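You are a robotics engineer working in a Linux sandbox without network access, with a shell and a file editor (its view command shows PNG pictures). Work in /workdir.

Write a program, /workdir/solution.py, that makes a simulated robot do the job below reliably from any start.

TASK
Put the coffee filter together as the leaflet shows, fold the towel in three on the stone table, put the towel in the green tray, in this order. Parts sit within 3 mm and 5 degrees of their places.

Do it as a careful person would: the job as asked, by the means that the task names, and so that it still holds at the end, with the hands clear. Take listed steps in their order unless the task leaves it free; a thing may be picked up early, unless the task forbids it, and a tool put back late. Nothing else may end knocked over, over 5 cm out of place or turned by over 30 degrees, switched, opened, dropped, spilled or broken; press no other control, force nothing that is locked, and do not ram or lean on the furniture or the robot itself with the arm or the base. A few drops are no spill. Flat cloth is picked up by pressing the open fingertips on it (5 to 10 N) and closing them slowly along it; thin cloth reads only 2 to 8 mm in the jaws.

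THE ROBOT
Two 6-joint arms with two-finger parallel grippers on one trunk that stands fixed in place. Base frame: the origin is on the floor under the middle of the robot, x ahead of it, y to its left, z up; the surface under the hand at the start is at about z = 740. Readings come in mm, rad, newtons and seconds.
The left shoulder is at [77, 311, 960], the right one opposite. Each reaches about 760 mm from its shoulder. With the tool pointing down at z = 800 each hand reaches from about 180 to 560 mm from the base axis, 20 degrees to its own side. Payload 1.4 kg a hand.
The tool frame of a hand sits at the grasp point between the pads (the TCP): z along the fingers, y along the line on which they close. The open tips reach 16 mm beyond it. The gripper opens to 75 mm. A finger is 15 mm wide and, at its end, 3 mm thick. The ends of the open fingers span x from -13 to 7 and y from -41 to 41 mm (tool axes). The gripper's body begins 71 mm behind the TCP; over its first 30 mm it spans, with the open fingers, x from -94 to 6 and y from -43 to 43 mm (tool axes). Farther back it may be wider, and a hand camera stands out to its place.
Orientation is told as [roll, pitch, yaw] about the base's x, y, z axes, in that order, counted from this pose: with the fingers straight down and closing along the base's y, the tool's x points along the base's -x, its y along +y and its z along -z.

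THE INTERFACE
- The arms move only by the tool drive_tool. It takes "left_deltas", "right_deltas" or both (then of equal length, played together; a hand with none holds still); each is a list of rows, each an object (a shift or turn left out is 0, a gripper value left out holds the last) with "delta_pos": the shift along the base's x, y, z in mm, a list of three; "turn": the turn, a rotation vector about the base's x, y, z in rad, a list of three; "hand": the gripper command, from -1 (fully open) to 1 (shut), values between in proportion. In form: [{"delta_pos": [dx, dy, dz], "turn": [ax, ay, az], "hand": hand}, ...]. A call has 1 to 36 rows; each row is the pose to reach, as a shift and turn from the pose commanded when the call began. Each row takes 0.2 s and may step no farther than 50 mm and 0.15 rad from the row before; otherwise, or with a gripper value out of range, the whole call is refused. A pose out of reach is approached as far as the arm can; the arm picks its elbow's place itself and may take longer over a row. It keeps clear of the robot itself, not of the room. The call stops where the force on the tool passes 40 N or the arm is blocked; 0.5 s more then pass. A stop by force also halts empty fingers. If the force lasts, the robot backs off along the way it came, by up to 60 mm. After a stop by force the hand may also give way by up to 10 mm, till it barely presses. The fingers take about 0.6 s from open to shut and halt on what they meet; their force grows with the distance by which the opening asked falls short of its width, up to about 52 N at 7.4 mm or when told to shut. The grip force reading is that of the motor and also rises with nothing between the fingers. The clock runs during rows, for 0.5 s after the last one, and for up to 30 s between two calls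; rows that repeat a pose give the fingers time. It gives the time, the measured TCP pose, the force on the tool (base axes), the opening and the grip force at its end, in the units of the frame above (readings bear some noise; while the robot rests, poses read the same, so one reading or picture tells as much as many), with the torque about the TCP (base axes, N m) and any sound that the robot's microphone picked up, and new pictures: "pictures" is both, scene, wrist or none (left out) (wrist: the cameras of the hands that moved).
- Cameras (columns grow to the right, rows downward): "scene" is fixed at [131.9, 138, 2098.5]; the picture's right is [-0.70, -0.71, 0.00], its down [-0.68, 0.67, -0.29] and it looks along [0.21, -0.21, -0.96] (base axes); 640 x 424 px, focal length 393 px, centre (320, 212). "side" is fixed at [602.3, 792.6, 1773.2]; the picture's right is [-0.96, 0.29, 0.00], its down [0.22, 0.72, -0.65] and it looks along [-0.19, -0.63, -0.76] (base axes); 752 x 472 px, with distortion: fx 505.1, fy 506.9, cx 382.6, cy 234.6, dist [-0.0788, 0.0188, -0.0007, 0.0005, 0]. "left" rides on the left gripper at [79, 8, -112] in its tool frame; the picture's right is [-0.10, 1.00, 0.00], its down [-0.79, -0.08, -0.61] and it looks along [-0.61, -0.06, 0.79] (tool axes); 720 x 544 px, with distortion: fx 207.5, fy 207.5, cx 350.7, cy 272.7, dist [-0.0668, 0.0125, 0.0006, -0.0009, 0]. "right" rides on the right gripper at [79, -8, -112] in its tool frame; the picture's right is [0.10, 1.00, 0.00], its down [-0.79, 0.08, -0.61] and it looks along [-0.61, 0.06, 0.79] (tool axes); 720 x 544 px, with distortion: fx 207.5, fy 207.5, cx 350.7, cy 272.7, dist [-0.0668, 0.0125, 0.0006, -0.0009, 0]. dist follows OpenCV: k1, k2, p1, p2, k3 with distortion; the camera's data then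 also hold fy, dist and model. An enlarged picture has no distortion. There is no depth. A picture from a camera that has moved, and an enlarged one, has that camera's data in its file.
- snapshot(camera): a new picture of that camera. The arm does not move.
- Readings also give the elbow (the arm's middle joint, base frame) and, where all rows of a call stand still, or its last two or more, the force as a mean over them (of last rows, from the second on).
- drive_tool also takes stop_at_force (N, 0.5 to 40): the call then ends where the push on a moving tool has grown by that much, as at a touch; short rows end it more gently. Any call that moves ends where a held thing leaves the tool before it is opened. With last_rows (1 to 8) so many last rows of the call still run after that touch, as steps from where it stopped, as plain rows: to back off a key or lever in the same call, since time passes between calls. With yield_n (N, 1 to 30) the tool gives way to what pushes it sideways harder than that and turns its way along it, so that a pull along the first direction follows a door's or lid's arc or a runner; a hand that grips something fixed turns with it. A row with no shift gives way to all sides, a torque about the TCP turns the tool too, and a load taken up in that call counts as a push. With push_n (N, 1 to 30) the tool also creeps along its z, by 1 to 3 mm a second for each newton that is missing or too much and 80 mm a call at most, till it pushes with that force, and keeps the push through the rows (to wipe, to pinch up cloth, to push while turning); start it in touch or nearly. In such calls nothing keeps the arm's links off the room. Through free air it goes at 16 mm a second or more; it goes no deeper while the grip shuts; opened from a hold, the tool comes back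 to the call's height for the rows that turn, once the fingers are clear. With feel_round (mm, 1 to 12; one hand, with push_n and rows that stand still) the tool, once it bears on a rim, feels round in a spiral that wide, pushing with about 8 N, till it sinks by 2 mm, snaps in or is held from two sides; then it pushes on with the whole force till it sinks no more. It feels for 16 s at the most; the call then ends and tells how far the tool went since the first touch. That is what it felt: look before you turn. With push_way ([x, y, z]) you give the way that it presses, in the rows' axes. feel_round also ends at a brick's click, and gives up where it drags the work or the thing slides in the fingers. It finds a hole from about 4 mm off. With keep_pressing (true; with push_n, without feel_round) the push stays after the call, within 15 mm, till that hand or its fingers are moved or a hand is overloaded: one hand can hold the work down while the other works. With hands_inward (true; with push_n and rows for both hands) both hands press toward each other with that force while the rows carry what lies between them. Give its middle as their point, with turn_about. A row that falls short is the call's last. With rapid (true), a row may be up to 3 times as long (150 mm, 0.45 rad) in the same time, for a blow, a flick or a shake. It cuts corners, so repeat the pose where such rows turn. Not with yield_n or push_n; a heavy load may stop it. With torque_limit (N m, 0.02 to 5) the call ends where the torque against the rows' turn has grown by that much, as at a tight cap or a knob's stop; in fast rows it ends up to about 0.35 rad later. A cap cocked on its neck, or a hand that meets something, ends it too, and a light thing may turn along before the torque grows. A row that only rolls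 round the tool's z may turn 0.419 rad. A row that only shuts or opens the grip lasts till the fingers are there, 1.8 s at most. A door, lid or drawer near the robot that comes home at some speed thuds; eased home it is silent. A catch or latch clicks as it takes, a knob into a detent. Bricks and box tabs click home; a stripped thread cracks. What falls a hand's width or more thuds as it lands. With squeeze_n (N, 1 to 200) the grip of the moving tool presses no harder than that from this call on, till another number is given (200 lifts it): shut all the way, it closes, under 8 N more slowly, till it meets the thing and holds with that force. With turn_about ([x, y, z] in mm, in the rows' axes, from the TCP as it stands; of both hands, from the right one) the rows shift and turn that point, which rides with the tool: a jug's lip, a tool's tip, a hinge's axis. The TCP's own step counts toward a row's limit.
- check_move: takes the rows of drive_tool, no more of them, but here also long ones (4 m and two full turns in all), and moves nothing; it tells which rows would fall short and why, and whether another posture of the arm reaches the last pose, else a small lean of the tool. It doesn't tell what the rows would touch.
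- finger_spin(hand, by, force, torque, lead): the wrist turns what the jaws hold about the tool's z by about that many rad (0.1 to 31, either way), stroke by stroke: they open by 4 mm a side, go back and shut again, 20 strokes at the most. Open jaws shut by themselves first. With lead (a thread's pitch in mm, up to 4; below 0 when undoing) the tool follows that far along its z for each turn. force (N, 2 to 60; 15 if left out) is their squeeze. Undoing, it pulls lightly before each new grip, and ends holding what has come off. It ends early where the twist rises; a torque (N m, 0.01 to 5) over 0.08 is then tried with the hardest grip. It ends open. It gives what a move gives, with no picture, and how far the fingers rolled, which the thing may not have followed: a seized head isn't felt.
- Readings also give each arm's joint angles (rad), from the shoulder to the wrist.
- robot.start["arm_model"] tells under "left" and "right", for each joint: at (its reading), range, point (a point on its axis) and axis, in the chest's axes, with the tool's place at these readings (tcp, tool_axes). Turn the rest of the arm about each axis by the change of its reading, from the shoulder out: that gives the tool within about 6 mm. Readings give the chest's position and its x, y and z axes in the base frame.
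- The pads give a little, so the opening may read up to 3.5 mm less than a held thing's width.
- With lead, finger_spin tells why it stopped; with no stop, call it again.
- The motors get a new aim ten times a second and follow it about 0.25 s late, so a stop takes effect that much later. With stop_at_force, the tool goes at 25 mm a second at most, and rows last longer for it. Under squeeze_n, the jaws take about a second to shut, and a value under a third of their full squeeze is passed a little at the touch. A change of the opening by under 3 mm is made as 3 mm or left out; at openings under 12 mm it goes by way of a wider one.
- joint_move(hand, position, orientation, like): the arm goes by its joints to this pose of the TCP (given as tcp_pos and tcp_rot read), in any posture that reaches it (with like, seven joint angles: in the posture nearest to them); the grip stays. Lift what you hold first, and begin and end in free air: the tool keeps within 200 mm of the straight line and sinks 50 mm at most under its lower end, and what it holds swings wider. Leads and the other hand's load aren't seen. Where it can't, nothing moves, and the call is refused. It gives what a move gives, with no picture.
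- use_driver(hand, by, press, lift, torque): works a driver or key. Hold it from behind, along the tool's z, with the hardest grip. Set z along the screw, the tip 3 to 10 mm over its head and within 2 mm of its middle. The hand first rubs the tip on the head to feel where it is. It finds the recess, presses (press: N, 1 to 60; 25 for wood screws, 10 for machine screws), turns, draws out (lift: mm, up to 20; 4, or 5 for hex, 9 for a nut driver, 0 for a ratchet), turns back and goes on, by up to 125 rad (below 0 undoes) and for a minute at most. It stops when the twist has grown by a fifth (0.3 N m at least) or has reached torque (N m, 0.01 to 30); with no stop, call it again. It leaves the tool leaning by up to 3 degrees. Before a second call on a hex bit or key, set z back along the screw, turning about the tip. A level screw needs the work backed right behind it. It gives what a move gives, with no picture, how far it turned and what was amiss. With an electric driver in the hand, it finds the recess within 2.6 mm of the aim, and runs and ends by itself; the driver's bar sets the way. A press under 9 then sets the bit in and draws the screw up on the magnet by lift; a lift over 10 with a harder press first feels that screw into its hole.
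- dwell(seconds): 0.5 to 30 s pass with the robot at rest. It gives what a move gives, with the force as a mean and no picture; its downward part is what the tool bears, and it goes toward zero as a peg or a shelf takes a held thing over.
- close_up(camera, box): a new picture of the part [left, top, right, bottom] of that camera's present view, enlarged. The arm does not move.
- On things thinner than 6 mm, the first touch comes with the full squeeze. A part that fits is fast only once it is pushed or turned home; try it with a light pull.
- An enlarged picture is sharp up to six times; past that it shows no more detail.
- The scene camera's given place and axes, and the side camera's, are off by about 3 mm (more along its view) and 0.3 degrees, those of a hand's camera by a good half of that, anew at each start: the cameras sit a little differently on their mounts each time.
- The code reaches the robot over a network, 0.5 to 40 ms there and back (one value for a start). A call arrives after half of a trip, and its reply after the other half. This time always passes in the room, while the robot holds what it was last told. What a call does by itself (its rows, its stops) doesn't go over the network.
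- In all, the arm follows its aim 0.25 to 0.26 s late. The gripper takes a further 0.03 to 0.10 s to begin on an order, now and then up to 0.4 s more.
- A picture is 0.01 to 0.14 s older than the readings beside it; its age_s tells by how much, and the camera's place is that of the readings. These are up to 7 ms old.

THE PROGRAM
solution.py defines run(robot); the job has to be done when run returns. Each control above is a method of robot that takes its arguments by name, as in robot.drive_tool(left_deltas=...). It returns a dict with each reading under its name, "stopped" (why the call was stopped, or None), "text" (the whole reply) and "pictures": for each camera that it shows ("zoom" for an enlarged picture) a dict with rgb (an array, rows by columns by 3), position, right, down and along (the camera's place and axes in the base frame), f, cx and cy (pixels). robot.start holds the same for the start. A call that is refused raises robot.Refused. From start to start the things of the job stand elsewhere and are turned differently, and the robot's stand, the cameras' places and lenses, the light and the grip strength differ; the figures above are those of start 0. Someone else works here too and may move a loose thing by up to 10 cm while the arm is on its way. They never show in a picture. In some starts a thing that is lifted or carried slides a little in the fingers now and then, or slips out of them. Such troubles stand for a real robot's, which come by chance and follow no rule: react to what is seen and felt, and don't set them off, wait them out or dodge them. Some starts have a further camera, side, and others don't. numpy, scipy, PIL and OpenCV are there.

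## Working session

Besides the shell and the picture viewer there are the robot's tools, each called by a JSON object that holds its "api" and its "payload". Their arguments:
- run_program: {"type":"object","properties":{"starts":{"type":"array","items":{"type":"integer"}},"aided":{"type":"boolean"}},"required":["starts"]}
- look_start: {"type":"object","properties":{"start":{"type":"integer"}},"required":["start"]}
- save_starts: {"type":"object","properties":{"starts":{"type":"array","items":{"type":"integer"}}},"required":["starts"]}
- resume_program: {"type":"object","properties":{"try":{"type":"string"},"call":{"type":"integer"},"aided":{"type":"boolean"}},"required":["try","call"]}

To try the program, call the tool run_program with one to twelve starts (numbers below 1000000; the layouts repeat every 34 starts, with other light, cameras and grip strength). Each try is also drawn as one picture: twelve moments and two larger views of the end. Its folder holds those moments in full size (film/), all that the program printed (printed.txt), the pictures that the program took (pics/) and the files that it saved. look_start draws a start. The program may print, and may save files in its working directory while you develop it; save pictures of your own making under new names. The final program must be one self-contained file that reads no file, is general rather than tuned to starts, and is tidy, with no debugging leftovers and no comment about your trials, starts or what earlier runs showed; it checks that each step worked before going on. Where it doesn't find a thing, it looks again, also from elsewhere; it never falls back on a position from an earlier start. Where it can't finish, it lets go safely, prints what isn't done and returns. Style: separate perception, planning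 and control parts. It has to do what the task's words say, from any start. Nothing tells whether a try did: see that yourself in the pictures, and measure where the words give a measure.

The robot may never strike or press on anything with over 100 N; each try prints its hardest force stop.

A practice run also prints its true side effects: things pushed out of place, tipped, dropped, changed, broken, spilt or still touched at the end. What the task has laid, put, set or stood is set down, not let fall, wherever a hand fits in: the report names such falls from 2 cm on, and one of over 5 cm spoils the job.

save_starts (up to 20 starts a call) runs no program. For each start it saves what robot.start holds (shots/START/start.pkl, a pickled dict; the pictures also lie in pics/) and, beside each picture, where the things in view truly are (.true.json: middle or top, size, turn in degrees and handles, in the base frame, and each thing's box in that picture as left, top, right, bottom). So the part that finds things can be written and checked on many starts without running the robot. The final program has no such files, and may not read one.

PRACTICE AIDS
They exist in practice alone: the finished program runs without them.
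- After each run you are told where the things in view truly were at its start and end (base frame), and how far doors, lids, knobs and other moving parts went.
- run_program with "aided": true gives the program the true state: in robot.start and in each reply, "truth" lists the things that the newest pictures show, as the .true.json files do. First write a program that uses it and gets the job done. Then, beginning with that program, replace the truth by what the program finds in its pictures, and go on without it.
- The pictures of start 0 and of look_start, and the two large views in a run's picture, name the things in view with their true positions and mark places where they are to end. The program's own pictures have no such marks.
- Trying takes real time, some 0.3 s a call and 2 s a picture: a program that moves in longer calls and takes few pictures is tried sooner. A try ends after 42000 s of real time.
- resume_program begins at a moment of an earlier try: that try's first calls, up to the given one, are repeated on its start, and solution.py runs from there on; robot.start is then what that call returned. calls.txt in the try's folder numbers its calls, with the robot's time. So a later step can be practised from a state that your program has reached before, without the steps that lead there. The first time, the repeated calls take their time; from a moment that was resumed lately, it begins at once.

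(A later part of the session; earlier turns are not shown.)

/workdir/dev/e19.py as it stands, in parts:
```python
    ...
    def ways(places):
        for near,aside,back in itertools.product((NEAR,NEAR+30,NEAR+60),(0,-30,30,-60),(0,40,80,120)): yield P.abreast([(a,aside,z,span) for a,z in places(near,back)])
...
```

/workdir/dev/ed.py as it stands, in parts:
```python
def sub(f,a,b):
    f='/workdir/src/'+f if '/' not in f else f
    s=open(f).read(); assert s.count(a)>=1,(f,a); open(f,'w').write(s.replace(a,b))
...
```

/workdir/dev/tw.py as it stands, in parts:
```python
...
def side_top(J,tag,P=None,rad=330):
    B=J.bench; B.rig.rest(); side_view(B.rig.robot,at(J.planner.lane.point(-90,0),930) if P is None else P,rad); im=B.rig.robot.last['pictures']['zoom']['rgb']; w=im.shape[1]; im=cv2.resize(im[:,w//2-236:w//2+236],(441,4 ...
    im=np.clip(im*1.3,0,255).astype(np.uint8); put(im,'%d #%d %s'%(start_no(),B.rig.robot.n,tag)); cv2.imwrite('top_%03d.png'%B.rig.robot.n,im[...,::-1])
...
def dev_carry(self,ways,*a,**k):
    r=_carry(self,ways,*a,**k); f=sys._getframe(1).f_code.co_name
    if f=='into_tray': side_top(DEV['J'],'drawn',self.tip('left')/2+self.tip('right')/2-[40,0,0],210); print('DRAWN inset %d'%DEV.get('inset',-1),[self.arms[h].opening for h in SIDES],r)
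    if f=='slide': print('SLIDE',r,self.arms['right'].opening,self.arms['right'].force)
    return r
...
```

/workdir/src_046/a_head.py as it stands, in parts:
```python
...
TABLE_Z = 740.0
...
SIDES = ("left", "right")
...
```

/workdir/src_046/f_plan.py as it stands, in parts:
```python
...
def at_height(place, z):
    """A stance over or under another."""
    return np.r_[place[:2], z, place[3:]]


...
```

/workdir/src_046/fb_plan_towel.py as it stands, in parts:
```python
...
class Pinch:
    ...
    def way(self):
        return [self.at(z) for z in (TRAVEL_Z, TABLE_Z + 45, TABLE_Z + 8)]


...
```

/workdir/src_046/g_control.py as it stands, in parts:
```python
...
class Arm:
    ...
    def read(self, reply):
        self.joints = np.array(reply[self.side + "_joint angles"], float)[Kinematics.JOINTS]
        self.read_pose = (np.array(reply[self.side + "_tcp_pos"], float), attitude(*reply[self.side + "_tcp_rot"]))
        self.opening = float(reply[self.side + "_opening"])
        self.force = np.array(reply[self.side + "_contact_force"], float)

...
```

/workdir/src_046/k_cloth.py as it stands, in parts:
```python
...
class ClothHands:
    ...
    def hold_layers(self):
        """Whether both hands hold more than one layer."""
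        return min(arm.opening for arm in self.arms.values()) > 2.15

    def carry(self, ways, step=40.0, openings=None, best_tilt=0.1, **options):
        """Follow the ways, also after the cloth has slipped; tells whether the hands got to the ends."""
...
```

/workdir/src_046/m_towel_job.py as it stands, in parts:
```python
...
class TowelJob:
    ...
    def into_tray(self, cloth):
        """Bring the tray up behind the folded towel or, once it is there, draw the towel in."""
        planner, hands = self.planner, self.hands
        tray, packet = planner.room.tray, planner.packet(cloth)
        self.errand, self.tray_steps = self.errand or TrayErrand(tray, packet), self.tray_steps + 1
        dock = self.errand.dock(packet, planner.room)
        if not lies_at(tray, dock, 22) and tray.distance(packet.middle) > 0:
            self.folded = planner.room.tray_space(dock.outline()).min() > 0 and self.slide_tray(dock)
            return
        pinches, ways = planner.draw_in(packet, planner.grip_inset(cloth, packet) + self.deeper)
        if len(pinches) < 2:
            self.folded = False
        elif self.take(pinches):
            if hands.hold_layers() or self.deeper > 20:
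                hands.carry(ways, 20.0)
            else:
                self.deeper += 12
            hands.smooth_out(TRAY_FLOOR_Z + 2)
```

View /workdir/dev/m.png

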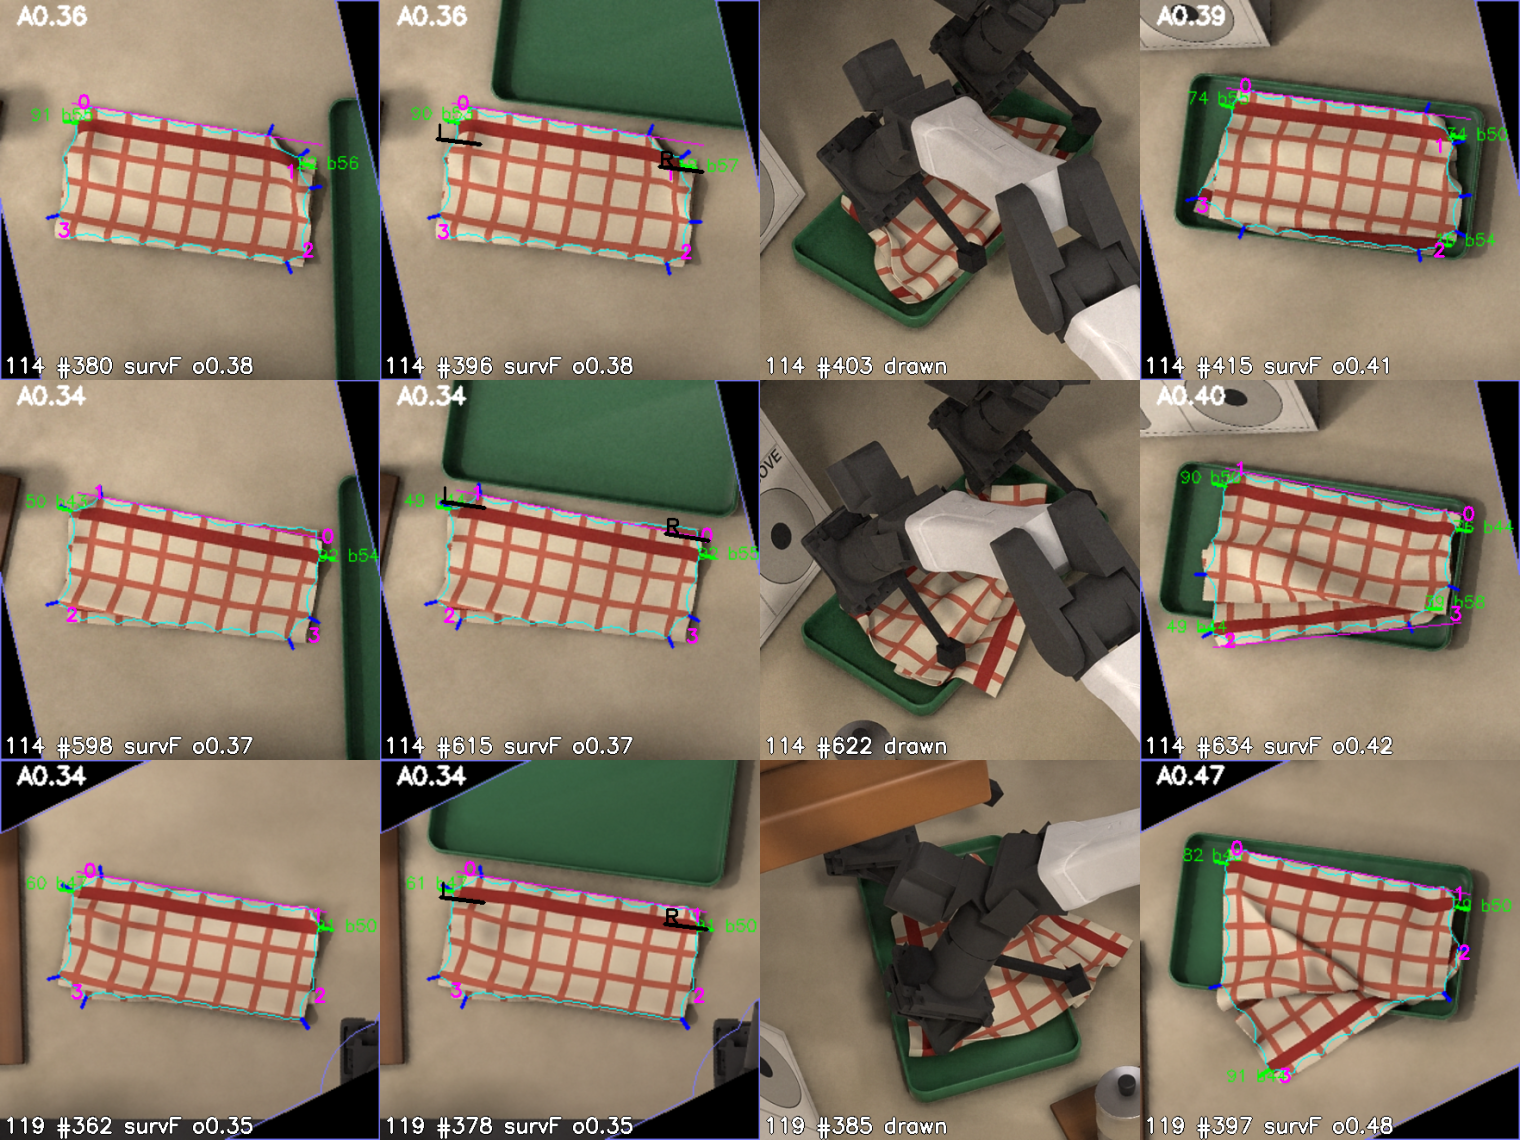

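```bash
cd /workdir/runs; for d in 048_start114 048_start119 048_start135 048_start136; do echo == $d; grep -B9 -A1 "^DRAWN" $d/log.txt | grep -v "^LOOK\|^PACKET\|^WIPE" | cut -c1-230 | sed 's/F\[[^]]*\]//g'; done; grep -h "^DRAWN" -B4 04[1-5]*/log.txt 039*/log.txt | grep "^PINCH\|^DRAWN" | wc -l
```

```text
== 048_start114
#397 t=510/992 l[16] [459.6, 129.7, 771.2]  op 50.6 r[16] [413.7, -118.4, 762.5]  op 49.9 
#398 t=510/993 r[1] [419.5, -119.3, 763.9]  op 49.6 
#399 t=517/1012 l[16] [458.9, 102.0, 762.3]  op 4.2 r[16] [425.1, -90.9, 759.0]  op 2.9 {'push_n': 7.0, 'push_way': [0, 0, -1], 'squeeze_n': 15.0}
STIFF {'left': 4.2, 'right': 2.9}
#400 t=518/1017 l[2] [458.7, 101.8, 762.1]  op 3.8 r[2] [425.1, -91.0, 759.0]  op 2.9 {'push_n': 7.0, 'push_way': [0, 0, -1], 'squeeze_n': 32.0}
PINCH #400 left tip V- b55 w50 op 3.8 tilt 0.25 err [ 3.8 -0.4 -3.4]
PINCH #400 right tip V- b55 w50 op 2.9 tilt 0.27 err [4.1 4.6 2.8]
#401 t=522/1033 l[15] [624.9, 8.5, 797.5]  op 3.5 r[15] [592.6, -202.0, 769.8]  op 2.6 
DRAWN inset 41 [3.5, 2.6] True
#404 t=524/1042 l[2] [625.7, 9.0, 797.4]  op 13.4 r[2] [593.6, -204.0, 770.0]  op 13.8 
--
#616 t=847/1779 l[16] [474.3, 142.3, 771.8]  op 49.9 r[16] [422.3, -109.6, 762.4]  op 49.9 
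#617 t=848/1779 r[1] [422.6, -109.8, 763.2]  op 49.9 
#618 t=854/1794 l[16] [471.9, 117.0, 760.6]  op 5.1 r[16] [432.1, -82.3, 759.2]  op 8.6 {'push_n': 7.0, 'push_way': [0, 0, -1], 'squeeze_n': 15.0}
STIFF {'left': 5.1, 'right': 8.6}
#619 t=855/1801 l[2] [476.5, 111.0, 763.8]  op 2.2 r[2] [432.7, -79.7, 761.0]  op 6.1 {'push_n': 7.0, 'push_way': [0, 0, -1], 'squeeze_n': 32.0}
PINCH #619 left tip V- b55 w50 op 2.2 tilt 0.28 err [ 8.5 -4.4 -1.6]
PINCH #619 right tip V- b55 w50 op 6.1 tilt 0.27 err [2.4 5.4 4.1]
#620 t=858/1817 l[14] [636.4, 84.9, 787.5]  op 1.9 r[14] [603.6, -129.8, 770.8]  op 2.9 
DRAWN inset 15 [1.9, 2.9] True
#623 t=861/1827 l[2] [644.0, 86.4, 789.6]  op 14.1 r[2] [609.2, -132.0, 772.6]  op 13.8 
== 048_start119
#379 t=447/722 l[17] [410.0, 33.9, 764.4]  op 50.4 r[17] [373.3, -225.8, 764.5]  op 49.8 
#380 t=448/724 l[1] [413.2, 32.1, 765.0]  op 50.4 r[1] [373.8, -228.6, 765.2]  op 49.6 
#381 t=454/745 l[16] [411.6, 8.0, 758.3]  op 14.5 r[16] [387.1, -208.0, 763.3]  op 7.4 {'push_n': 7.0, 'push_way': [0, 0, -1], 'squeeze_n': 15.0}
STIFF {'left': 14.5, 'right': 7.4}
#382 t=455/753 l[2] [411.8, 6.6, 758.6]  op 13.0 r[2] [391.5, -204.7, 765.6]  op 3.2 {'push_n': 7.0, 'push_way': [0, 0, -1], 'squeeze_n': 32.0}
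PINCH #382 left tip V- b55 w50 op 13.0 tilt 0.26 err [ 2.9 -1.   0.7]
PINCH #382 right tip V- b55 w50 op 3.2 tilt 0.28 err [12.4  2.8  8.3]
#383 t=459/771 l[14] [594.5, 0.1, 763.4]  op 1.7 r[14] [559.4, -227.1, 769.8]  op 3.2 
DRAWN inset 29 [1.8, 3.2] True
#386 t=466/800 l[2] [596.7, -0.8, 763.4]  op 13.8 r[2] [564.5, -228.3, 767.2]  op 14.2 
--
#516 t=690/1305 l[18] [416.9, 3.6, 766.6]  op 49.9 r[18] [402.3, -253.8, 764.1]  op 49.7 
#517 t=690/1307 r[1] [402.1, -253.3, 764.6]  op 49.6 
#518 t=696/1322 l[16] [417.2, -25.1, 759.3]  op 9.5 r[16] [410.5, -231.0, 760.5]  op 11.9 {'push_n': 7.0, 'push_way': [0, 0, -1], 'squeeze_n': 15.0}
STIFF {'left': 9.5, 'right': 11.9}
#519 t=697/1327 l[2] [413.4, -32.0, 764.3]  op 3.0 r[2] [410.6, -228.4, 762.3]  op 6.7 {'push_n': 7.0, 'push_way': [0, 0, -1], 'squeeze_n': 32.0}
PINCH #519 left tip V- b55 w50 op 3.0 tilt 0.28 err [ -2.2 -11.2   6.1]
PINCH #519 right tip V- b55 w50 op 6.7 tilt 0.26 err [5.4 2.  5.4]
#520 t=700/1346 l[14] [602.0, -9.6, 769.2]  op 3.2 r[14] [588.9, -233.7, 772.8]  op 3.1 
DRAWN inset 17 [3.2, 3.1] True
#523 t=707/1376 l[2] [603.4, -8.6, 766.9]  op 14.2 r[2] [592.7, -235.6, 767.8]  op 14.2 
== 048_start135
#365 t=434/814 l[17] [416.3, 267.6, 768.1]  op 50.4 r[17] [408.7, 11.7, 775.3]  op 49.7 
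#366 t=439/834 l[16] [416.4, 243.7, 756.6]  op 13.2 r[16] [410.5, 40.4, 766.7]  op 9.9 {'push_n': 7.0, 'push_way': [0, 0, -1], 'squeeze_n': 15.0}
STIFF {'left': 13.2, 'right': 9.9}
#367 t=440/838 l[2] [416.6, 242.1, 756.7]  op 8.8 r[2] [412.3, 43.2, 769.1]  op 5.1 {'push_n': 7.0, 'push_way': [0, 0, -1], 'squeeze_n': 32.0}
PINCH #367 left tip V- b55 w50 op 8.8 tilt 0.25 err [ 0.6  0.2 -2. ]
PINCH #367 right tip V- b55 w50 op 5.1 tilt 0.27 err [2.7 5.4 1.2]
#368 t=444/852 l[14] [603.9, 241.4, 773.4]  op 2.9 r[14] [597.5, 22.0, 791.2]  op 2.6 
DRAWN inset 18 [2.9, 2.6] True
#371 t=446/862 l[2] [609.0, 242.2, 774.7]  op 13.9 r[2] [599.5, 21.0, 787.3]  op 13.6 
== 048_start136
#658 t=862/1102 l[17] [412.9, 37.9, 769.1]  op 50.2 r[17] [418.5, -211.2, 765.9]  op 49.6 
#659 t=863/1104 r[1] [421.9, -210.8, 768.3]  op 49.6 
#660 t=869/1125 l[16] [413.7, 10.3, 760.9]  op 8.3 r[16] [423.5, -187.8, 761.1]  op 8.0 {'push_n': 7.0, 'push_way': [0, 0, -1], 'squeeze_n': 15.0}
STIFF {'left': 8.3, 'right': 8.0}
#661 t=870/1129 l[2] [414.5, 8.4, 761.8]  op 5.8 r[2] [423.7, -187.2, 762.4]  op 5.8 {'push_n': 7.0, 'push_way': [0, 0, -1], 'squeeze_n': 32.0}
PINCH #661 left tip V- b55 w50 op 5.8 tilt 0.26 err [ 1.3 -5.2  0.6]
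PINCH #661 right tip V- b55 w50 op 5.8 tilt 0.25 err [ 3.5 -0.6  1. ]
#662 t=873/1145 l[14] [604.5, 22.8, 776.8]  op 2.6 r[14] [606.1, -190.7, 780.1]  op 2.6 
DRAWN inset 22 [2.6, 2.6] True
#665 t=875/1154 l[2] [607.8, 23.3, 775.3]  op 13.8 r[2] [608.6, -191.9, 776.8]  op 13.8 
93
```

```bash
cd /workdir; sed -n '1,/def forward_lays/p' src/fb_plan_towel.py
```

```text
# ======================================================================== planning: the towel

THIRD = TOWEL_LENGTH / 3
CORNER_HANG_Z, HEM_HANG_Z = TABLE_Z + 470, TABLE_Z + TOWEL_LENGTH + 5
NEAR, NARROW, SHORT_SPAN = -2 * THIRD, 195.0, TOWEL_WIDTH + 25
OTHER = {"left": "right", "right": "left"}


def hang_depth(span):
    """How far the towel hangs from two corners held this far apart."""
    return TOWEL_LENGTH if span < SHORT_SPAN else TOWEL_LENGTH * TOWEL_WIDTH / (span + 45)


class Pinch:
    """A pinch at the towel's outline.

    The inner finger lands on the cloth and stays there; the outer one lands beside the cloth, a little
    lower, and sweeps the edge up against it. A narrow tip is taken between both fingers.
    """

    GAP, BITE, INSET = 8.0, 28.0, 16.0

    def __init__(self, edge, yaw):
        self.edge, self.yaw = edge, yaw
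        jaws = left_of(heading(yaw))
        if abs(edge.outward @ jaws) < 0.6:
            self.width, self.roll, self.sweep, self.xy = 62.0, 0.0, np.zeros(2), edge.point - 28 * edge.outward
        else:
            outer, thick = np.sign(edge.outward @ jaws), edge.layers > 1
            bite = self.BITE if edge.flat else 42.0 if thick else 40.0
            self.width, self.roll = self.GAP + bite, -outer * (0.22 if thick else 0.06)
            self.sweep = -outer * jaws * self.width / 2 * (edge.flat or thick)
            self.xy = edge.point - outer * jaws * (bite - self.GAP) / 2
            if edge.flat:
                self.xy = self.xy - edge.body * (STRIPE_INSET - self.INSET)

    def shifted(self, way):
        other = copy.copy(self)
        other.xy = self.xy + way
        return other

    def deeper(self):
        """The pinch for another try, farther into the cloth."""
        return self.shifted(-(6 if self.edge.flat else 12) * self.edge.outward)

    def at(self, z):
        return stance(self.xy, z, self.yaw, self.roll)

    def way(self):
        return [self.at(z) for z in (TRAVEL_Z, TABLE_Z + 45, TABLE_Z + 8)]


class TowelPlanner:
    """Chooses where to take the towel, and its ways over the lane between the tray and the board."""

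    def __init__(self, room, rig):
        self.room, self.rig, self.arms = room, rig, rig.arms
        self.missed = []
        self.lane = self.find_lane()

    def fits(self, ways, step=np.inf, gap=-np.inf):
        route = Route(self.room, self.arms, ways, step)
        return route.lack <= 0 and route.arm_gap > gap and (
            step == np.inf or route.arm_gap > 100 or self.rig.is_clear(route.paths()))

    def abreast(self, places, lane=None):
        """Ways of both hands side by side through places (along, aside, z, span)."""
        lane = lane or self.lane
        return {side: [stance(lane.point(along, aside + arm.sign * span / 2), z, lane.angle)
                       for along, aside, z, span in places] for side, arm in self.arms.items()}

    def through(self, side, places):
        """A way of one hand through places (xy, z), facing away from its shoulder."""
        return {side: [stance(xy, z, self.arms[side].kinematics.bearing(xy)) for xy, z in places]}

    def first_fit(self, choices, step=np.inf):
        ways = next((ways for ways in choices if self.fits(ways, step)), None)
        if ways is None:
            raise Failure("the hands have no room to lay the towel")
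        return ways

    def find_lane(self):
        """The roomiest strip for the towel; its middle is where the far edge is to lie."""
        table, lanes = self.room.table, []
        along = np.arange(-2 * THIRD - 20, 21, 20.0)
        for far, aside, turn in itertools.product(range(45, 130, 20), range(-150, 151, 10), (0, -0.08, 0.08)):
            lane = Rect(table.point(far, aside), table.angle + turn, 0, 0)
            points = lane.point(along, 0 * along)
            lane.width = 2 * min(self.room.tray.distance(points).min(), self.room.board.distance(points).min())
            if lane.width > TOWEL_WIDTH + 20:
                drawback = 0.25 * abs(lane.middle[1]) + 200 * abs(turn) + 0.3 * abs(far - 85)
                lanes.append((min(lane.width, 400) - drawback - max(lane.middle[0] - 575, 0), lane))
        span = NARROW
        places = (45, 0, HEM_HANG_Z, span), (10, 0, TABLE_Z, span + 40), (-2 * THIRD, 0, TABLE_Z, span)
        for _, lane in sorted(lanes, key=by_worth, reverse=True)[:150]:
            if self.fits(self.abreast(places, lane)):
                return lane
        raise Failure("there is no free place on the table that both hands reach")

    def pinches(self, side, edge, exact=False):
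        """The pinches that this hand can make at an edge, the best first."""
        arm, found = self.arms[side], []
        bearing = arm.kinematics.bearing(edge.point)
        slants = {0: 0.0} if exact or edge.flat else {0: 0.0, 0.5: 0.5, -0.5: 0.5}
        if edge.flat and not exact:
            slants[0.5 * np.sign(edge.outward @ left_of(edge.body))] = 0.4
        if edge.breadth < 36 and not edge.flat:
            slants = {np.pi / 2: 0.0, np.pi / 2 + 0.4: 0.3, np.pi / 2 - 0.4: 0.3, 0: 0.6}
        for slant, flip in itertools.product(slants, (0, np.pi)):
            pinch = Pinch(edge, bearing + wrap(angle_of(edge.outward) - np.pi / 2 + slant + flip - bearing))
            fingers = pinch.xy + np.outer([-1, 1], left_of(heading(pinch.yaw))) * (pinch.width / 2 + 5)
            astride = np.ptp(np.sign(self.room.tray.distance(fingers))) > 0
            if abs(pinch.yaw - bearing) < 2.0 and self.room.finger_space(fingers).min() > 5 and not astride:
                route = Route(self.room, self.arms, {side: [pinch.at(TABLE_Z)]}, np.inf)
                if route.lack <= 0:
                    tilt = route.tilts[side][-1]
                    skid = 22 * max(tilt - 0.15, 0) * heading(pinch.yaw)
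                    found.append((tilt + slants[slant] + 0.2 * abs(pinch.yaw - bearing), pinch.shifted(-skid)))
        return [pinch for _, pinch in sorted(found, key=by_worth)]

    def pinch_at(self, side, edge, other=None):
        """The best pinch at an edge, or None. With the other hand's stance, one from which both can lift."""
        for pinch in self.pinches(side, edge):
            if self.fits({side: pinch.way()}, 60.0, 30.0) and (other is None or any(
                    map(self.fits, self.gathers({side: pinch.at(TABLE_Z), OTHER[side]: other}, HEM_HANG_Z, 215)))):
                return pinch
        return None

    def first_pinch(self, cloth):
        """The hand and the pinch most likely to take the towel by one corner alone."""
        def worth(choice):
            side, edge = choice
            striped = any(norm(corner.point - edge.point) < 40 for corner in cloth.corners)
            far = norm(edge.point - self.arms[side].kinematics.base)
            return (edge.flat + 0.4 * striped - edge.breadth / 40 + norm(edge.point - cloth.middle) / 150
                    - max(far - 520, 0) / 200 + 0.2 * (side == "left")
                    - sum(norm(edge.point - point) < 30 for point in self.missed))

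        for side, edge in sorted(itertools.product(SIDES, cloth.tips), key=worth, reverse=True):
            pinch = self.pinch_at(side, edge)
            if pinch:
                return side, pinch
        raise Failure("no hand can take the towel where it lies")

    def hem(self, cloth, sense):
        """A short edge that shows whole and points away from the robot (sense 1) or toward it (-1), or None."""
        return next((hem for hem in cloth.hems
                     if sense * hem.frame.along @ self.lane.along > 0.8 and hem.overhang < 40), None)

    def side_pinches(self, edges, yaw):
        """The pinches that can be made together at the towel's left and right edges, with both hands facing one way."""
        pinches = {side: pinch for side, edge in edges.items() for pinch in self.pinches(side, edge, True)
                   if abs(wrap(pinch.yaw - yaw)) < 0.1}
        ways = {side: pinch.way() + [pinch.shifted(pinch.sweep).at(TABLE_Z)] for side, pinch in pinches.items()}
        return pinches if ways and self.fits(ways, 60.0) else {}

    def hem_pull(self, side, pinch):
        """The way on which one hand draws a hem by its corner to its place in the lane."""
        goal = self.lane.point(-20, self.arms[side].sign * (TOWEL_WIDTH / 2 - Pinch.BITE))
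        return {side: [stance(goal, TABLE_Z + 14, self.lane.angle)]}

    def gathers(self, stances, z, span):
        """Ways from these stances up and round till the hands stand abreast; they differ in when the hands turn."""
        left, right = (stances[side] for side in SIDES)
        middle, apart = (left + right)[:2] / 2, (left - right)[:2]
        turn = wrap(self.lane.angle + np.pi / 2 - angle_of(apart))
        level = max(left[2], right[2], TABLE_Z + 170)
        shares = (0.0, 0.2, 0.4, 0.6, 0.8, 1.0)
        for aside, *timing in itertools.product((0, -40, 40), *[(1.0, 0.3, 3.0)] * 2):
            ways = {}
            for (side, start), power in zip(stances.items(), timing):
                spread = self.arms[side].sign * unit(apart) * np.clip(NARROW - norm(apart), 0, 30) / 2
                ways[side] = [np.r_[start[:2] + spread, max(start[2], TABLE_Z + 70), start[3:]]]
                for u in shares:
                    width = max(norm(apart) + u * u * (span - norm(apart)), min(norm(apart) + 30 + 150 * u, NARROW))
                    half = heading(angle_of(apart) + u * turn) * width / 2
                    xy = middle + u * (self.lane.point(-90, aside) - middle) + self.arms[side].sign * half
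                    yaw = start[3] + u ** power * (self.lane.angle - start[3])
                    ways[side].append(stance(xy, level + u * (z - level), yaw, (1 - u) * start[4]))
            yield ways

    def lays(self, span):
        """Ways that lay the towel toward the robot from two holds this far apart."""
        depth = hang_depth(span)
        nears = NEAR + np.arange(-25 * (span < SHORT_SPAN), 61, 28)
        for near, low, aside, far in itertools.product(nears, (40, 100),
                                                       (0, -30, 30, -60, -90, -120), (130, 90, 45, 0)):
            yield self.abreast([(far, aside, TABLE_Z + depth + 20, span),
                                (near, aside, TABLE_Z + max(depth - 270, low), span)])

    def forward_lays(self, span):
```

```bash
cd /workdir/runs; python3 - <<'EOF'
import glob,re
for d in sorted(glob.glob('04[0-8]*_start*')):
    try: L=open(d+'/log.txt').read().split('\n')
    except: continue
    for i,l in enumerate(L):
        if l.startswith('DRAWN'):
            b=[x for x in L[:i] if x.startswith('PACKET')][-1]; a=[x for x in L[i:] if x.startswith('PACKET')][:1]
            P=[x for x in L[:i] if x.startswith('PINCH')][-2:]
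            g=lambda x:re.search(r'flaw (\d+) true (\[.*?\]) hems (\d+ \d+) (\d+ x \d+)',x).group(1,2,4)
            print(d[:3],d[9:],l[6:-5],'pinch',[re.search(r'op (\S+)',p).group(1) for p in P],[re.search(r'err (.*)',p).group(1).replace('  ',' ') for p in P],*g(b),'->',*(g(a[0]) if a else ''))
EOF
```

```text
041 77 [2.8, 3.1] pinch ['5.9', '8.8'] ['[ 3.6 -5.9 1.3]', '[1.1 1.1 1.7]'] 5 [3 8 6 6] 288 x 127 -> 7 [ 3 11 10  7] 283 x 135
041 78 [3.6, 2.8] pinch ['3.6', '4.8'] ['[ 7. -5.7 -1. ]', '[4.9 1.7 7.9]'] 8 [15 11  6 32] 287 x 130 -> 18 [12 19  6 35] 282 x 146
041 88 [3.0, 2.7] pinch ['3.1', '4.7'] ['[11.1 -9.3 6. ]', '[3.9 3.9 3.8]'] 7 [ 6  7  2 12] 288 x 131 -> 13 [5 2 2 8] 287 x 140
041 90 [2.7, 3.0] pinch ['6.3', '3.0'] ['[ 3.3 -4.8 2.6]', '[9.6 9.4 1.8]'] 5 [6 3 9 9] 286 x 129 -> 10 [5 4 4 4] 287 x 138
041 91 [4.0, 2.8] pinch ['3.6', '4.8'] ['[ 3.6 1.2 -2.4]', '[1.9 8.3 5.1]'] 12 [0 4 4 0] 288 x 130 -> 12 [6 4 6 3] 286 x 137
041 92 [1.9, 3.1] pinch ['1.9', '3.1'] ['[ 2.9 -2.2 1.4]', '[ 7.1 10.4 7.2]'] 13 [ 3 28 14 11] 295 x 131 -> 163 [102  40  20  98] 294 x 291
041 93 [3.5, 14.6] pinch ['3.2', '14.6'] ['[-0.4 -7.6 3.3]', '[-1.7 0.6 3.8]'] 16 [ 5 12  8  7] 301 x 136 -> 6 [ 5 12 12  7] 287 x 133
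041 94 [3.4, 2.5] pinch ['7.5', '4.7'] ['[ 0.1 -3.  5.3]', '[0.9 6.9 1.9]'] 14 [ 4 16 15  1] 289 x 131 -> 16 [ 7 16 15  2] 291 x 140
041 95 [2.6, 6.6] pinch ['2.8', '7.4'] ['[ 8.8 -5.4 0.9]', '[4. 4.9 1.5]'] 10 [16  8  4 21] 293 x 137 -> 11 [ 8 17 13 15] 277 x 139
044 101 [2.9, 2.9] pinch ['2.9', '7.6'] ['[ 2.1 -2.5 -0.5]', '[-0.6 4.3 -0.8]'] 4 [4 2 3 5] 286 x 130 -> 22 [11  7  4  8] 289 x 150
044 102 [2.5, 2.9] pinch ['2.5', '5.2'] ['[ 5.9 -1.4 1.6]', '[2. 3.9 4.2]'] 2 [0 0 2 2] 282 x 130 -> 26 [14  4  3 13] 282 x 154
044 103 [2.7, 12.0] pinch ['6.0', '12.3'] ['[ 1.2 -6.2 3.3]', '[ 0.6 -1.9 -0.1]'] 17 [3 5 7 6] 290 x 146 -> 94 [12 53 54 17] 286 x 222
044 103 [2.7, 2.4] pinch ['4.5', '2.4'] ['[ 4.6 -5.2 0.9]', '[6.1 5.3 0.3]'] 18 [ 4 21 10 23] 272 x 146 -> 59 [32 21 21 39] 294 x 187
044 105 [3.1, 3.1] pinch ['6.6', '5.9'] ['[ 4.9 -1.9 0.6]', '[3.4 4.5 3. ]'] 5 [2 3 3 6] 287 x 133 -> 16 [ 7  7  1 13] 296 x 142
044 106 [3.0, 2.7] pinch ['3.4', '4.9'] ['[ 7.5 -8.5 3.5]', '[-0.3 6.5 5.6]'] 7 [ 1 11  1 11] 292 x 130 -> 21 [11 15  2  9] 294 x 149
044 107 [2.8, 4.3] pinch ['5.0', '4.5'] ['[ 1.3 -6.5 3.2]', '[ 1.1 -1.1 0.8]'] 15 [ 8 21  3 22] 297 x 143 -> 17 [ 4 22 11  9] 303 x 135
044 108 [3.0, 3.2] pinch ['3.2', '3.2'] ['[-2.1 -7.9 3.2]', '[-2.9 11.3 9.4]'] 4 [2 4 2 3] 287 x 132 -> 4 [1 6 5 1] 282 x 131
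044 96 [3.4, 2.4] pinch ['10.1', '2.9'] ['[ 2.7 -2. -0.9]', '[2. 4.7 0.6]'] 19 [ 8  6 15 19] 291 x 147 -> 28 [ 6  7 18 20] 289 x 157
044 99 [3.4, 2.5] pinch ['3.4', '2.8'] ['[ 1.3 -11.7  7.5]', '[1.7 4.3 2.2]'] 5 [4 8 7 9] 291 x 131 -> 36 [21 15 16 22] 283 x 164
045 110 inset 17 [2.8, 3.2] pinch ['2.8', '3.2'] ['[ 4. -1.6 -1.8]', '[-1.5 5.6 3.7]'] 12 [5 9 7 5] 294 x 138 -> 20 [10 11  9  9] 292 x 148
045 112 inset 18 [3.0, 2.7] pinch ['5.7', '5.3'] ['[ 1. -4.6 0.7]', '[4.6 2.3 3. ]'] 5 [2 3 3 2] 285 x 131 -> 5 [6 1 0 6] 286 x 132
045 113 inset 25 [2.4, 2.4] pinch ['2.8', '2.4'] ['[ 2.6 -5.  4.2]', '[8.4 5.9 2.3]'] 9 [3 4 0 5] 288 x 137 -> 25 [ 2 11 12  2] 292 x 154
045 115 inset 41 [2.7, 2.4] pinch ['2.7', '2.4'] ['[ 5.1 -3.  4.8]', '[1.3 2.8 2.9]'] 21 [15 45  6 41] 258 x 144 -> 151 [76 39 29 71] 312 x 279
045 115 inset 37 [12.0, 3.0] pinch ['12.6', '6.6'] ['[ 6.4 -0.5 3.7]', '[2.3 1.4 2.7]'] 19 [ 8  9 10  7] 290 x 147 -> 24 [4 5 7 6] 289 x 152
045 115 inset 56 [2.7, 2.1] pinch ['2.7', '2.4'] ['[ 4.8 -3.2 4.7]', '[ 3.4 -0.8 0.4]'] 24 [ 7 18 20  7] 304 x 152 -> 70 [29 19 40 33] 295 x 198
045 115 inset 16 [3.0, 3.0] pinch ['3.0', '8.7'] ['[ 7.3 -8.4 7.2]', '[1.6 4. 2.6]'] 3 [ 8 22  2 28] 286 x 130 -> 11 [ 6 15  0 22] 284 x 140
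045 117 inset 25 [2.2, 3.4] pinch ['4.8', '3.2'] ['[ 5.7 -6.9 4.9]', '[-0.1 5.5 1.8]'] 8 [2 3 4 2] 288 x 137 -> 28 [19  7  7 19] 283 x 156
045 117 inset 22 [3.1, 3.2] pinch ['2.9', '2.9'] ['[ 6. -7.8 3.9]', '[-6.2 9.1 4.7]'] 15 [ 5  6  4 12] 290 x 134 -> 17 [ 8 12  6 14] 292 x 135
045 118 inset 24 [2.2, 3.0] pinch ['5.8', '6.4'] ['[ 4.7 -1.9 5.3]', '[0.8 3.2 5. ]'] 8 [ 4 29  9 18] 293 x 136 -> 27 [ 3 15 17  9] 288 x 156
045 119 inset 15 [2.3, 3.8] pinch ['2.4', '4.0'] ['[ 8.1 -10.  2.2]', '[-0.3 2.1 4.1]'] 4 [ 8  6  2 15] 286 x 130 -> 30 [12  9  9 13] 279 x 158
045 120 inset 21 [3.0, 2.5] pinch ['3.5', '2.5'] ['[ 0. -0.7 -1.4]', '[1.3 5.6 5.6]'] 8 [7 7 5 5] 289 x 132 -> 15 [12 13 10 11] 293 x 134
048 114 inset 41 [3.5, 2.6] pinch ['3.8', '2.9'] ['[ 3.8 -0.4 -3.4]', '[4.1 4.6 2.8]'] 22 [16 35 19 11] 291 x 150 -> 33 [22 25  3  9] 304 x 161
048 114 inset 15 [1.9, 2.9] pinch ['2.2', '6.1'] ['[ 8.5 -4.4 -1.6]', '[2.4 5.4 4.1]'] 19 [ 3 10 11  6] 295 x 147 -> 69 [ 3 36 38 12] 285 x 198
048 119 inset 29 [1.8, 3.2] pinch ['13.0', '3.2'] ['[ 2.9 -1.  0.7]', '[12.4 2.8 8.3]'] 12 [ 9 20 16  6] 295 x 140 -> 124 [76 31 36 77] 291 x 252
048 119 inset 17 [3.2, 3.1] pinch ['3.0', '6.7'] ['[ -2.2 -11.2  6.1]', '[5.4 2. 5.4]'] 4 [1 1 1 1] 289 x 130 -> 3 [6 3 4 4] 286 x 130
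048 135 inset 18 [2.9, 2.6] pinch ['8.8', '5.1'] ['[ 0.6 0.2 -2. ]', '[2.7 5.4 1.2]'] 18 [ 4 24 12 14] 294 x 133 -> 12 [11 18  9 12] 288 x 140
048 136 inset 22 [2.6, 2.6] pinch ['5.8', '5.8'] ['[ 1.3 -5.2 0.6]', '[ 3.5 -0.6 1. ]'] 6 [2 2 1 2] 289 x 135 -> 21 [1 3 3 2] 283 x 149
```

```bash
cd /workdir/dev; cat > /tmp/p.py <<'EOF'
from ed import *
sub('m_towel_job.py','''            if hands.hold_layers() or self.deeper > 20:
                hands.carry(ways, 20.0)
            else:
                self.deeper += 12
''','''            hands.carry({side: way[:1] for side, way in ways.items()}, 12.0)
            if hands.hold_layers() or self.deeper > 20:
                hands.carry({side: way[1:] for side, way in ways.items()}, 20.0)
            else:
                hands.carry({side: [at_height(way[0], TABLE_Z + 14)] for side, way in ways.items()}, 12.0)
                self.deeper += 12
''')
sub('./tw.py',"""    if f=='into_tray': side_top(""","""    if f=='into_tray' and len(ways['left'])==1: print('LIFTED',[self.arms[h].opening for h in SIDES])
    elif f=='into_tray': side_top(""")
EOF
PYTHONPATH=.:$PYTHONPATH python3 /tmp/p.py; cat t52.py; python3 t52.py scene 14 32; cat ../src/f_plan.py ../src/h_job.py
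```

```text
from off import *
ims=[]
for s in map(int,sys.argv[2:]):
    T,rig,B,sc=setup(s); tb=B.table; f=Rect(tb.point(-65,0),tb.angle,0,0); v=View(start(s)['pictures'][sys.argv[1]])
    a,c=np.mgrid[650:-300:-3.5,650:-650:-3.5]; px=v.project(at(f.point(a.ravel(),c.ravel()),740)).reshape(*a.shape,2).astype(np.float32)
    im=cv2.remap(v.rgb,px[...,0],px[...,1],cv2.INTER_LINEAR); im=np.clip(im*1.3,0,255).astype(np.uint8)
    for al in (340,): y=int((650-al)/3.5); cv2.line(im,(0,y),(400,y),(255,255,0))
    cv2.putText(im,str(s),(5,20),0,.7,(255,255,0),2); ims.append(im)
save_montage(ims,4)


# ======================================================================== planning: ways for the hands

CAMERA = np.array([79.0, 0.0, -112.0])
HAND_BALLS = np.array([(-3, 0, 5), (-25, 0, -30), (-42, 0, -114), CAMERA, (-44, 0, -150), (-44, 0, -200),
                       (-44, 0, -240)], float)
BALL_RADII = np.array([30, 35, 65, 28, 42, 45, 45, 40, 40, 40, 40, 42], float)
SHADE_RADII = np.r_[BALL_RADII[:len(HAND_BALLS)], 60, 58, 55, 48, 42, 45, 45, 55, 70, 82]
TRAVEL_Z = 935.0


def arm_balls(arm, position, axes):
    """The middles of the balls that cover the hand, its camera and the forearm."""
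    hand = position[..., None, :] + np.swapaxes(axes @ HAND_BALLS.T, -1, -2)
    return np.concatenate([hand, arm.kinematics.forearm(position, axes)], axis=-2)


def arm_gap(arms, poses):
    """The least gap between the arms in these poses; an arm without poses stays where it is."""
    left, right = (arm_balls(arms[side], *poses.get(side, arms[side].aim)) for side in SIDES)
    gaps = np.linalg.norm(left[..., None, :] - right[..., None, :, :], axis=-1) - BALL_RADII - BALL_RADII[:, None]
    return np.nanmin(gaps)


def behind_arms(arms, eye, xy):
    """Which points on the table the arms hide from an eye."""
    rays = at(xy, TABLE_Z) - eye
    rays /= np.linalg.norm(rays, axis=-1, keepdims=True)
    hidden = np.zeros(rays.shape[:-1], bool)
    for arm in arms:
        upper_arm = np.linspace(*arm.kinematics.chain(arm.angles)[2][1:3], 5)
        for ball, radius in zip(np.r_[arm_balls(arm, *arm.pose), upper_arm] - eye, SHADE_RADII):
            hidden |= rays @ ball > np.sqrt(ball @ ball - radius ** 2)
    return hidden


def outside(*excesses):
    """The distance from a box, given by how far a point lies beyond each of its faces."""
    excess = np.array(np.broadcast_arrays(*excesses))
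    return np.linalg.norm(np.maximum(excess, 0), axis=0) + np.minimum(excess.max(axis=0), 0)


def table_frame(tray, board):
    """The part of the table that may be used. The tray and the board stand side by side along its front edge."""
    frame = Rect((tray.middle + board.middle) / 2, angle_of(board.middle - tray.middle) - np.pi / 2, 0, 0)
    return Rect(frame.point(65, 0), frame.angle, 500, norm(board.middle - tray.middle) + 500)


class Room:
    """The space on and over the table. Posts are what stands up from it: x, y, radius and top."""

    def __init__(self, table, tray, board, posts):
        self.table, self.tray, self.board, self.posts = table, tray, board, list(posts)

    def floor_space(self, xy):
        """How far points on the table are from its bounds and from all that stands on it."""
        return np.min([-self.table.distance(xy), self.tray.distance(xy), self.board.distance(xy),
                       self.post_space(xy)], axis=0)

    def finger_space(self, xy):
        """The same for a fingertip, which may also go into the tray but keeps wider of its rim."""
        return np.min([-self.table.distance(xy), abs(self.tray.distance(xy) + 2) - 12, self.board.distance(xy),
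                       self.post_space(xy)], axis=0)

    def tray_space(self, xy):
        """The same for the rim of the tray, which may go farther back beside the leaflet."""
        along, across = np.moveaxis(self.table.local(xy), -1, 0)
        return np.min([along + 275, 400 - along, self.table.width / 2 + 25 - abs(across),
                       outside(280 - along, -60 - across), self.board.distance(xy), self.post_space(xy) - 10], axis=0)

    def post_space(self, xy):
        return np.min([np.linalg.norm(xy[..., :2] - post[:2], axis=-1) - post[2] for post in self.posts], axis=0)

    def ball_space(self, arm, balls):
        """The least gap between an arm's balls and the table, leaflet, walls, own stand and posts."""
        x, y, z = np.moveaxis(balls, -1, 0)
        along, across = np.moveaxis(self.table.local(balls), -1, 0)
        gaps = [z - TABLE_Z + 1000 * (np.arange(len(BALL_RADII)) < 2), 470 - along, outside(265 - along, z - 1020),
                across + self.table.width / 2 + 15, outside(x - 150, abs(y) - 420, z - 850)]
        for px, py, radius, top in self.posts + [(*arm.kinematics.base, 62.0, 1000.0)]:
            gaps.append(outside(np.hypot(x - px, y - py) - radius, z - top))
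        return np.min(np.min(gaps, axis=0) - BALL_RADII, axis=-1)


def stance(xy, z, yaw, roll=0.0):
    """Where the fingertips are, and how the hand is turned and rolled; its tilt is left to the planner."""
    return np.array([xy[0], xy[1], z, yaw, roll], float)


def at_height(place, z):
    """A stance over or under another."""
    return np.r_[place[:2], z, place[3:]]


class Route:
    """Tool poses that take the fingertips of one or both hands, in step, through their stances.

    lack is the most by which a pose falls short of room or reach. With an endless step only the
    stances themselves are judged.
    """

    TILTS = np.arange(-0.5, 1.31, 0.05)
    MARGIN = 14.0

    def __init__(self, room, arms, ways, step=45.0, best_tilt=0.1):
        self.room, self.arms, self.best_tilt = room, arms, best_tilt
        rows, first_tilts = {}, {}
        for side in ways:
            position, axes = arms[side].aim
            roll, pitch, yaw = angles_of(axes)
            rows[side], first_tilts[side] = [np.r_[position + axes @ FINGERTIP, yaw, roll]], -pitch
        for goals, size in zip(zip(*ways.values()), np.broadcast_to(step, len(next(iter(ways.values()))))):
            moves = [goal - rows[side][-1] for side, goal in zip(ways, goals)]
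            count = int(np.ceil(max(max(norm(move[:3]) / size, 375 * norm(move[3:]) / size, 0.5) for move in moves)))
            for side, move in zip(ways, moves):
                rows[side] += [rows[side][-1] + move * (i + 1) / count for i in range(count)]
        self.poses, self.tilts, self.lack = {}, {}, 0.0
        for side in ways:
            self.choose_tilts(side, np.array(rows[side][1:]), first_tilts[side], 1000 / np.max(step))
        self.arm_gap = arm_gap(arms, self.poses)
        self.lack = max(self.lack, min(self.MARGIN + 3, arm_gap(arms, {}) - 3) - self.arm_gap)

    def choose_tilts(self, side, stances, first, stiffness):
        """The smoothest outward tilts near the best one with which the arm reaches the stances and keeps clear."""
        arm = self.arms[side]
        axes = attitude(stances[:, 4:], -self.TILTS, stances[:, 3:4])
        positions = stances[:, None, :3] - axes @ FINGERTIP
        lack = np.nan_to_num(np.maximum(self.MARGIN - self.room.ball_space(arm, arm_balls(arm, positions, axes)), 0))
        lack += 3.0 * ~arm.reaches(positions, axes) + 100.0 * ~arm.reaches(positions, axes, 0.0)
        change = stiffness * (self.TILTS[:, None] - self.TILTS) ** 2
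        total, links = stiffness * (self.TILTS - first) ** 2, []
        for cost in 10 * lack + abs(self.TILTS - self.best_tilt):
            links.append(np.argmin(total + change, axis=1))
            total = np.min(total + change, axis=1) + cost
        chosen = [int(total.argmin())]
        for link in links[:0:-1]:
            chosen.insert(0, link[chosen[0]])
        index = np.arange(len(stances)), np.array(chosen)
        self.poses[side], self.tilts[side] = (positions[index], axes[index]), self.TILTS[chosen]
        self.lack = max(self.lack, float(lack[index].max()))

    def paths(self, openings=None):
        return {side: [(p, r, openings and openings[side]) for p, r in zip(*poses)]
                for side, poses in self.poses.items()}


# ======================================================================== the job: common steps

SAFE_Z = TRAVEL_Z + FINGERTIP[2]


class Bench:
    """The rig and what is known of the table."""

    def __init__(self, rig):
        self.rig = rig
        self.table, self.slabs, self.posts, self.table_colours = None, {}, [], {}

    @property
    def room(self):
        return Room(self.table, self.slab("tray"), self.slab("board"), self.posts)

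    def slab(self, name):
        return Rect(self.slabs[name][:2], self.slabs[name][2], *SLABS[name][0])

    def find_again(self, view):
        """Follow the tray and the board to where a scene picture shows them; tells whether one has moved."""
        moved = False
        for name in SLABS:
            place = find_slab(view, name)
            if place is not None and self.slab(name).distance(Rect(place[:2], place[2], *SLABS[name][0]).corners()).max() > 5:
                self.slabs[name], moved = place, True
        return moved

    def rest_pose(self, side):
        arm = self.rig.arms[side]
        return at(arm.kinematics.base + [115, 30 * arm.sign], 1030), attitude(0.0, -0.35, 0.0)

    def way_up(self, side):
        """A pose straight above the hand, clear of all that stands on the table."""
        arm = self.rig.arms[side]
        position, axes = arm.aim
        if position[2] >= SAFE_Z:
            return position, axes
        return np.array([max(position[0], 270.0), position[1], SAFE_Z]), axes

    def park(self, sides=SIDES):
        """Draw the hands back over the platform, out of the scene camera's view of the table."""
        for _ in range(4):
            away = [side for side in sides if norm(self.rig.arms[side].aim[0] - self.rest_pose(side)[0]) > 20]
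            if not away or self.rig.move_all({side: [self.way_up(side), self.rest_pose(side)] for side in away}, 46.0):
                return
            self.part_hands()

    def part_hands(self):
        """Move the hands apart, each as far as it has room, when they are in each other's way."""
        apart = unit((self.rig.arms["left"].pose[0] - self.rig.arms["right"].pose[0]) * [1, 1, 0])
        for side, arm in self.rig.arms.items():
            position, axes = arm.pose
            way = 30 * arm.sign * apart + 8 * UP
            if self.table is None or self.room.ball_space(arm, arm_balls(arm, position + way, axes)) > 5:
                self.rig.shift(side, way)

    def survey_poses(self, side):
        """Varied hand poses from which the camera sees the tray and the board."""
        arm = self.rig.arms[side]
        middle = np.mean([place[:2] for place in self.slabs.values()], axis=0)
        bearing = np.clip(arm.kinematics.bearing(middle), -0.85, 0.85)
        poses = []
        for swing, reach, z, tilt, turn in ((0.0, 290, 960, 0.05, 0.35), (-0.45, 330, 885, 0.0, -0.3),
                                            (-0.4, 420, 900, 0.0, 0.6), (-0.15, 510, 930, 0.4, 0.9),
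                                            (0.1, 490, 940, 0.35, -0.1), (0.15, 400, 885, -0.1, -0.4),
                                            (0.1, 340, 900, 0.0, 0.8)):
            direction = bearing - arm.sign * swing
            position = at(arm.kinematics.base + reach * heading(direction), z)
            position[0] = max(position[0], 280.0)
            yaw = direction + arm.sign * turn
            tilt = max(tilt, arm.least_tilt(position, yaw, margin=0.15))
            if tilt < 1.0:
                poses.append((position, attitude(0.0, -tilt, yaw)))
        return poses

    def find_slabs(self, scene):
        """Where the tray and the board roughly are: in a scene picture, or else as the hands see them."""
        self.slabs = {name: find_slab(scene, name) for name in SLABS}
        for side, arm in self.rig.arms.items():
            lost = [name for name in SLABS if self.slabs[name] is None]
            if lost:
                self.rig.move(side, at(arm.kinematics.base + [300, 0], 1080), attitude(0.0, -0.4, 0.0), step=46.0)
                view = self.rig.picture(side)
                self.slabs.update({name: find_slab(view, name) for name in lost})
                self.park([side])
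        if any(place is None for place in self.slabs.values()):
            raise Failure("the tray or the board is not to be seen")

    def hand_shots(self, side):
        """Pictures from a hand's camera, each with the side, the joint readings and the friction's lean."""
        arm, shots = self.rig.arms[side], []
        for pose in self.survey_poses(side):
            self.rig.move(side, *pose, step=46.0)
            shots.append((self.rig.raw_picture(side), side, arm.joints, arm.lean))
        self.table_colours[side] = np.median([table_colour(shot[0]) for shot in shots], axis=0)
        self.park([side])
        return shots

    def calibrate(self):
        """Find the tray and the board, and with them the errors of the arms and the scene camera."""
        rig = self.rig
        self.park()
        for _ in range(3):
            scene = rig.raw_picture("scene")
            self.table_colours["scene"] = table_colour(scene)
            self.find_slabs(scene)
            errors, rig.scene_error, self.slabs, misfit = calibrate(
                {side: arm.kinematics for side, arm in rig.arms.items()}, [scene],
                self.hand_shots("left") + self.hand_shots("right"), self.slabs)
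            if all(len(gaps) > 30 and np.median(gaps) < 1.5 for gaps in misfit.values()):
                break
        else:
            raise Failure("the cameras do not agree on where things are")
        for side, arm in rig.arms.items():
            arm.errors = errors[side]
            arm.aim = arm.pose
        self.table = table_frame(self.slab("tray"), self.slab("board"))
```

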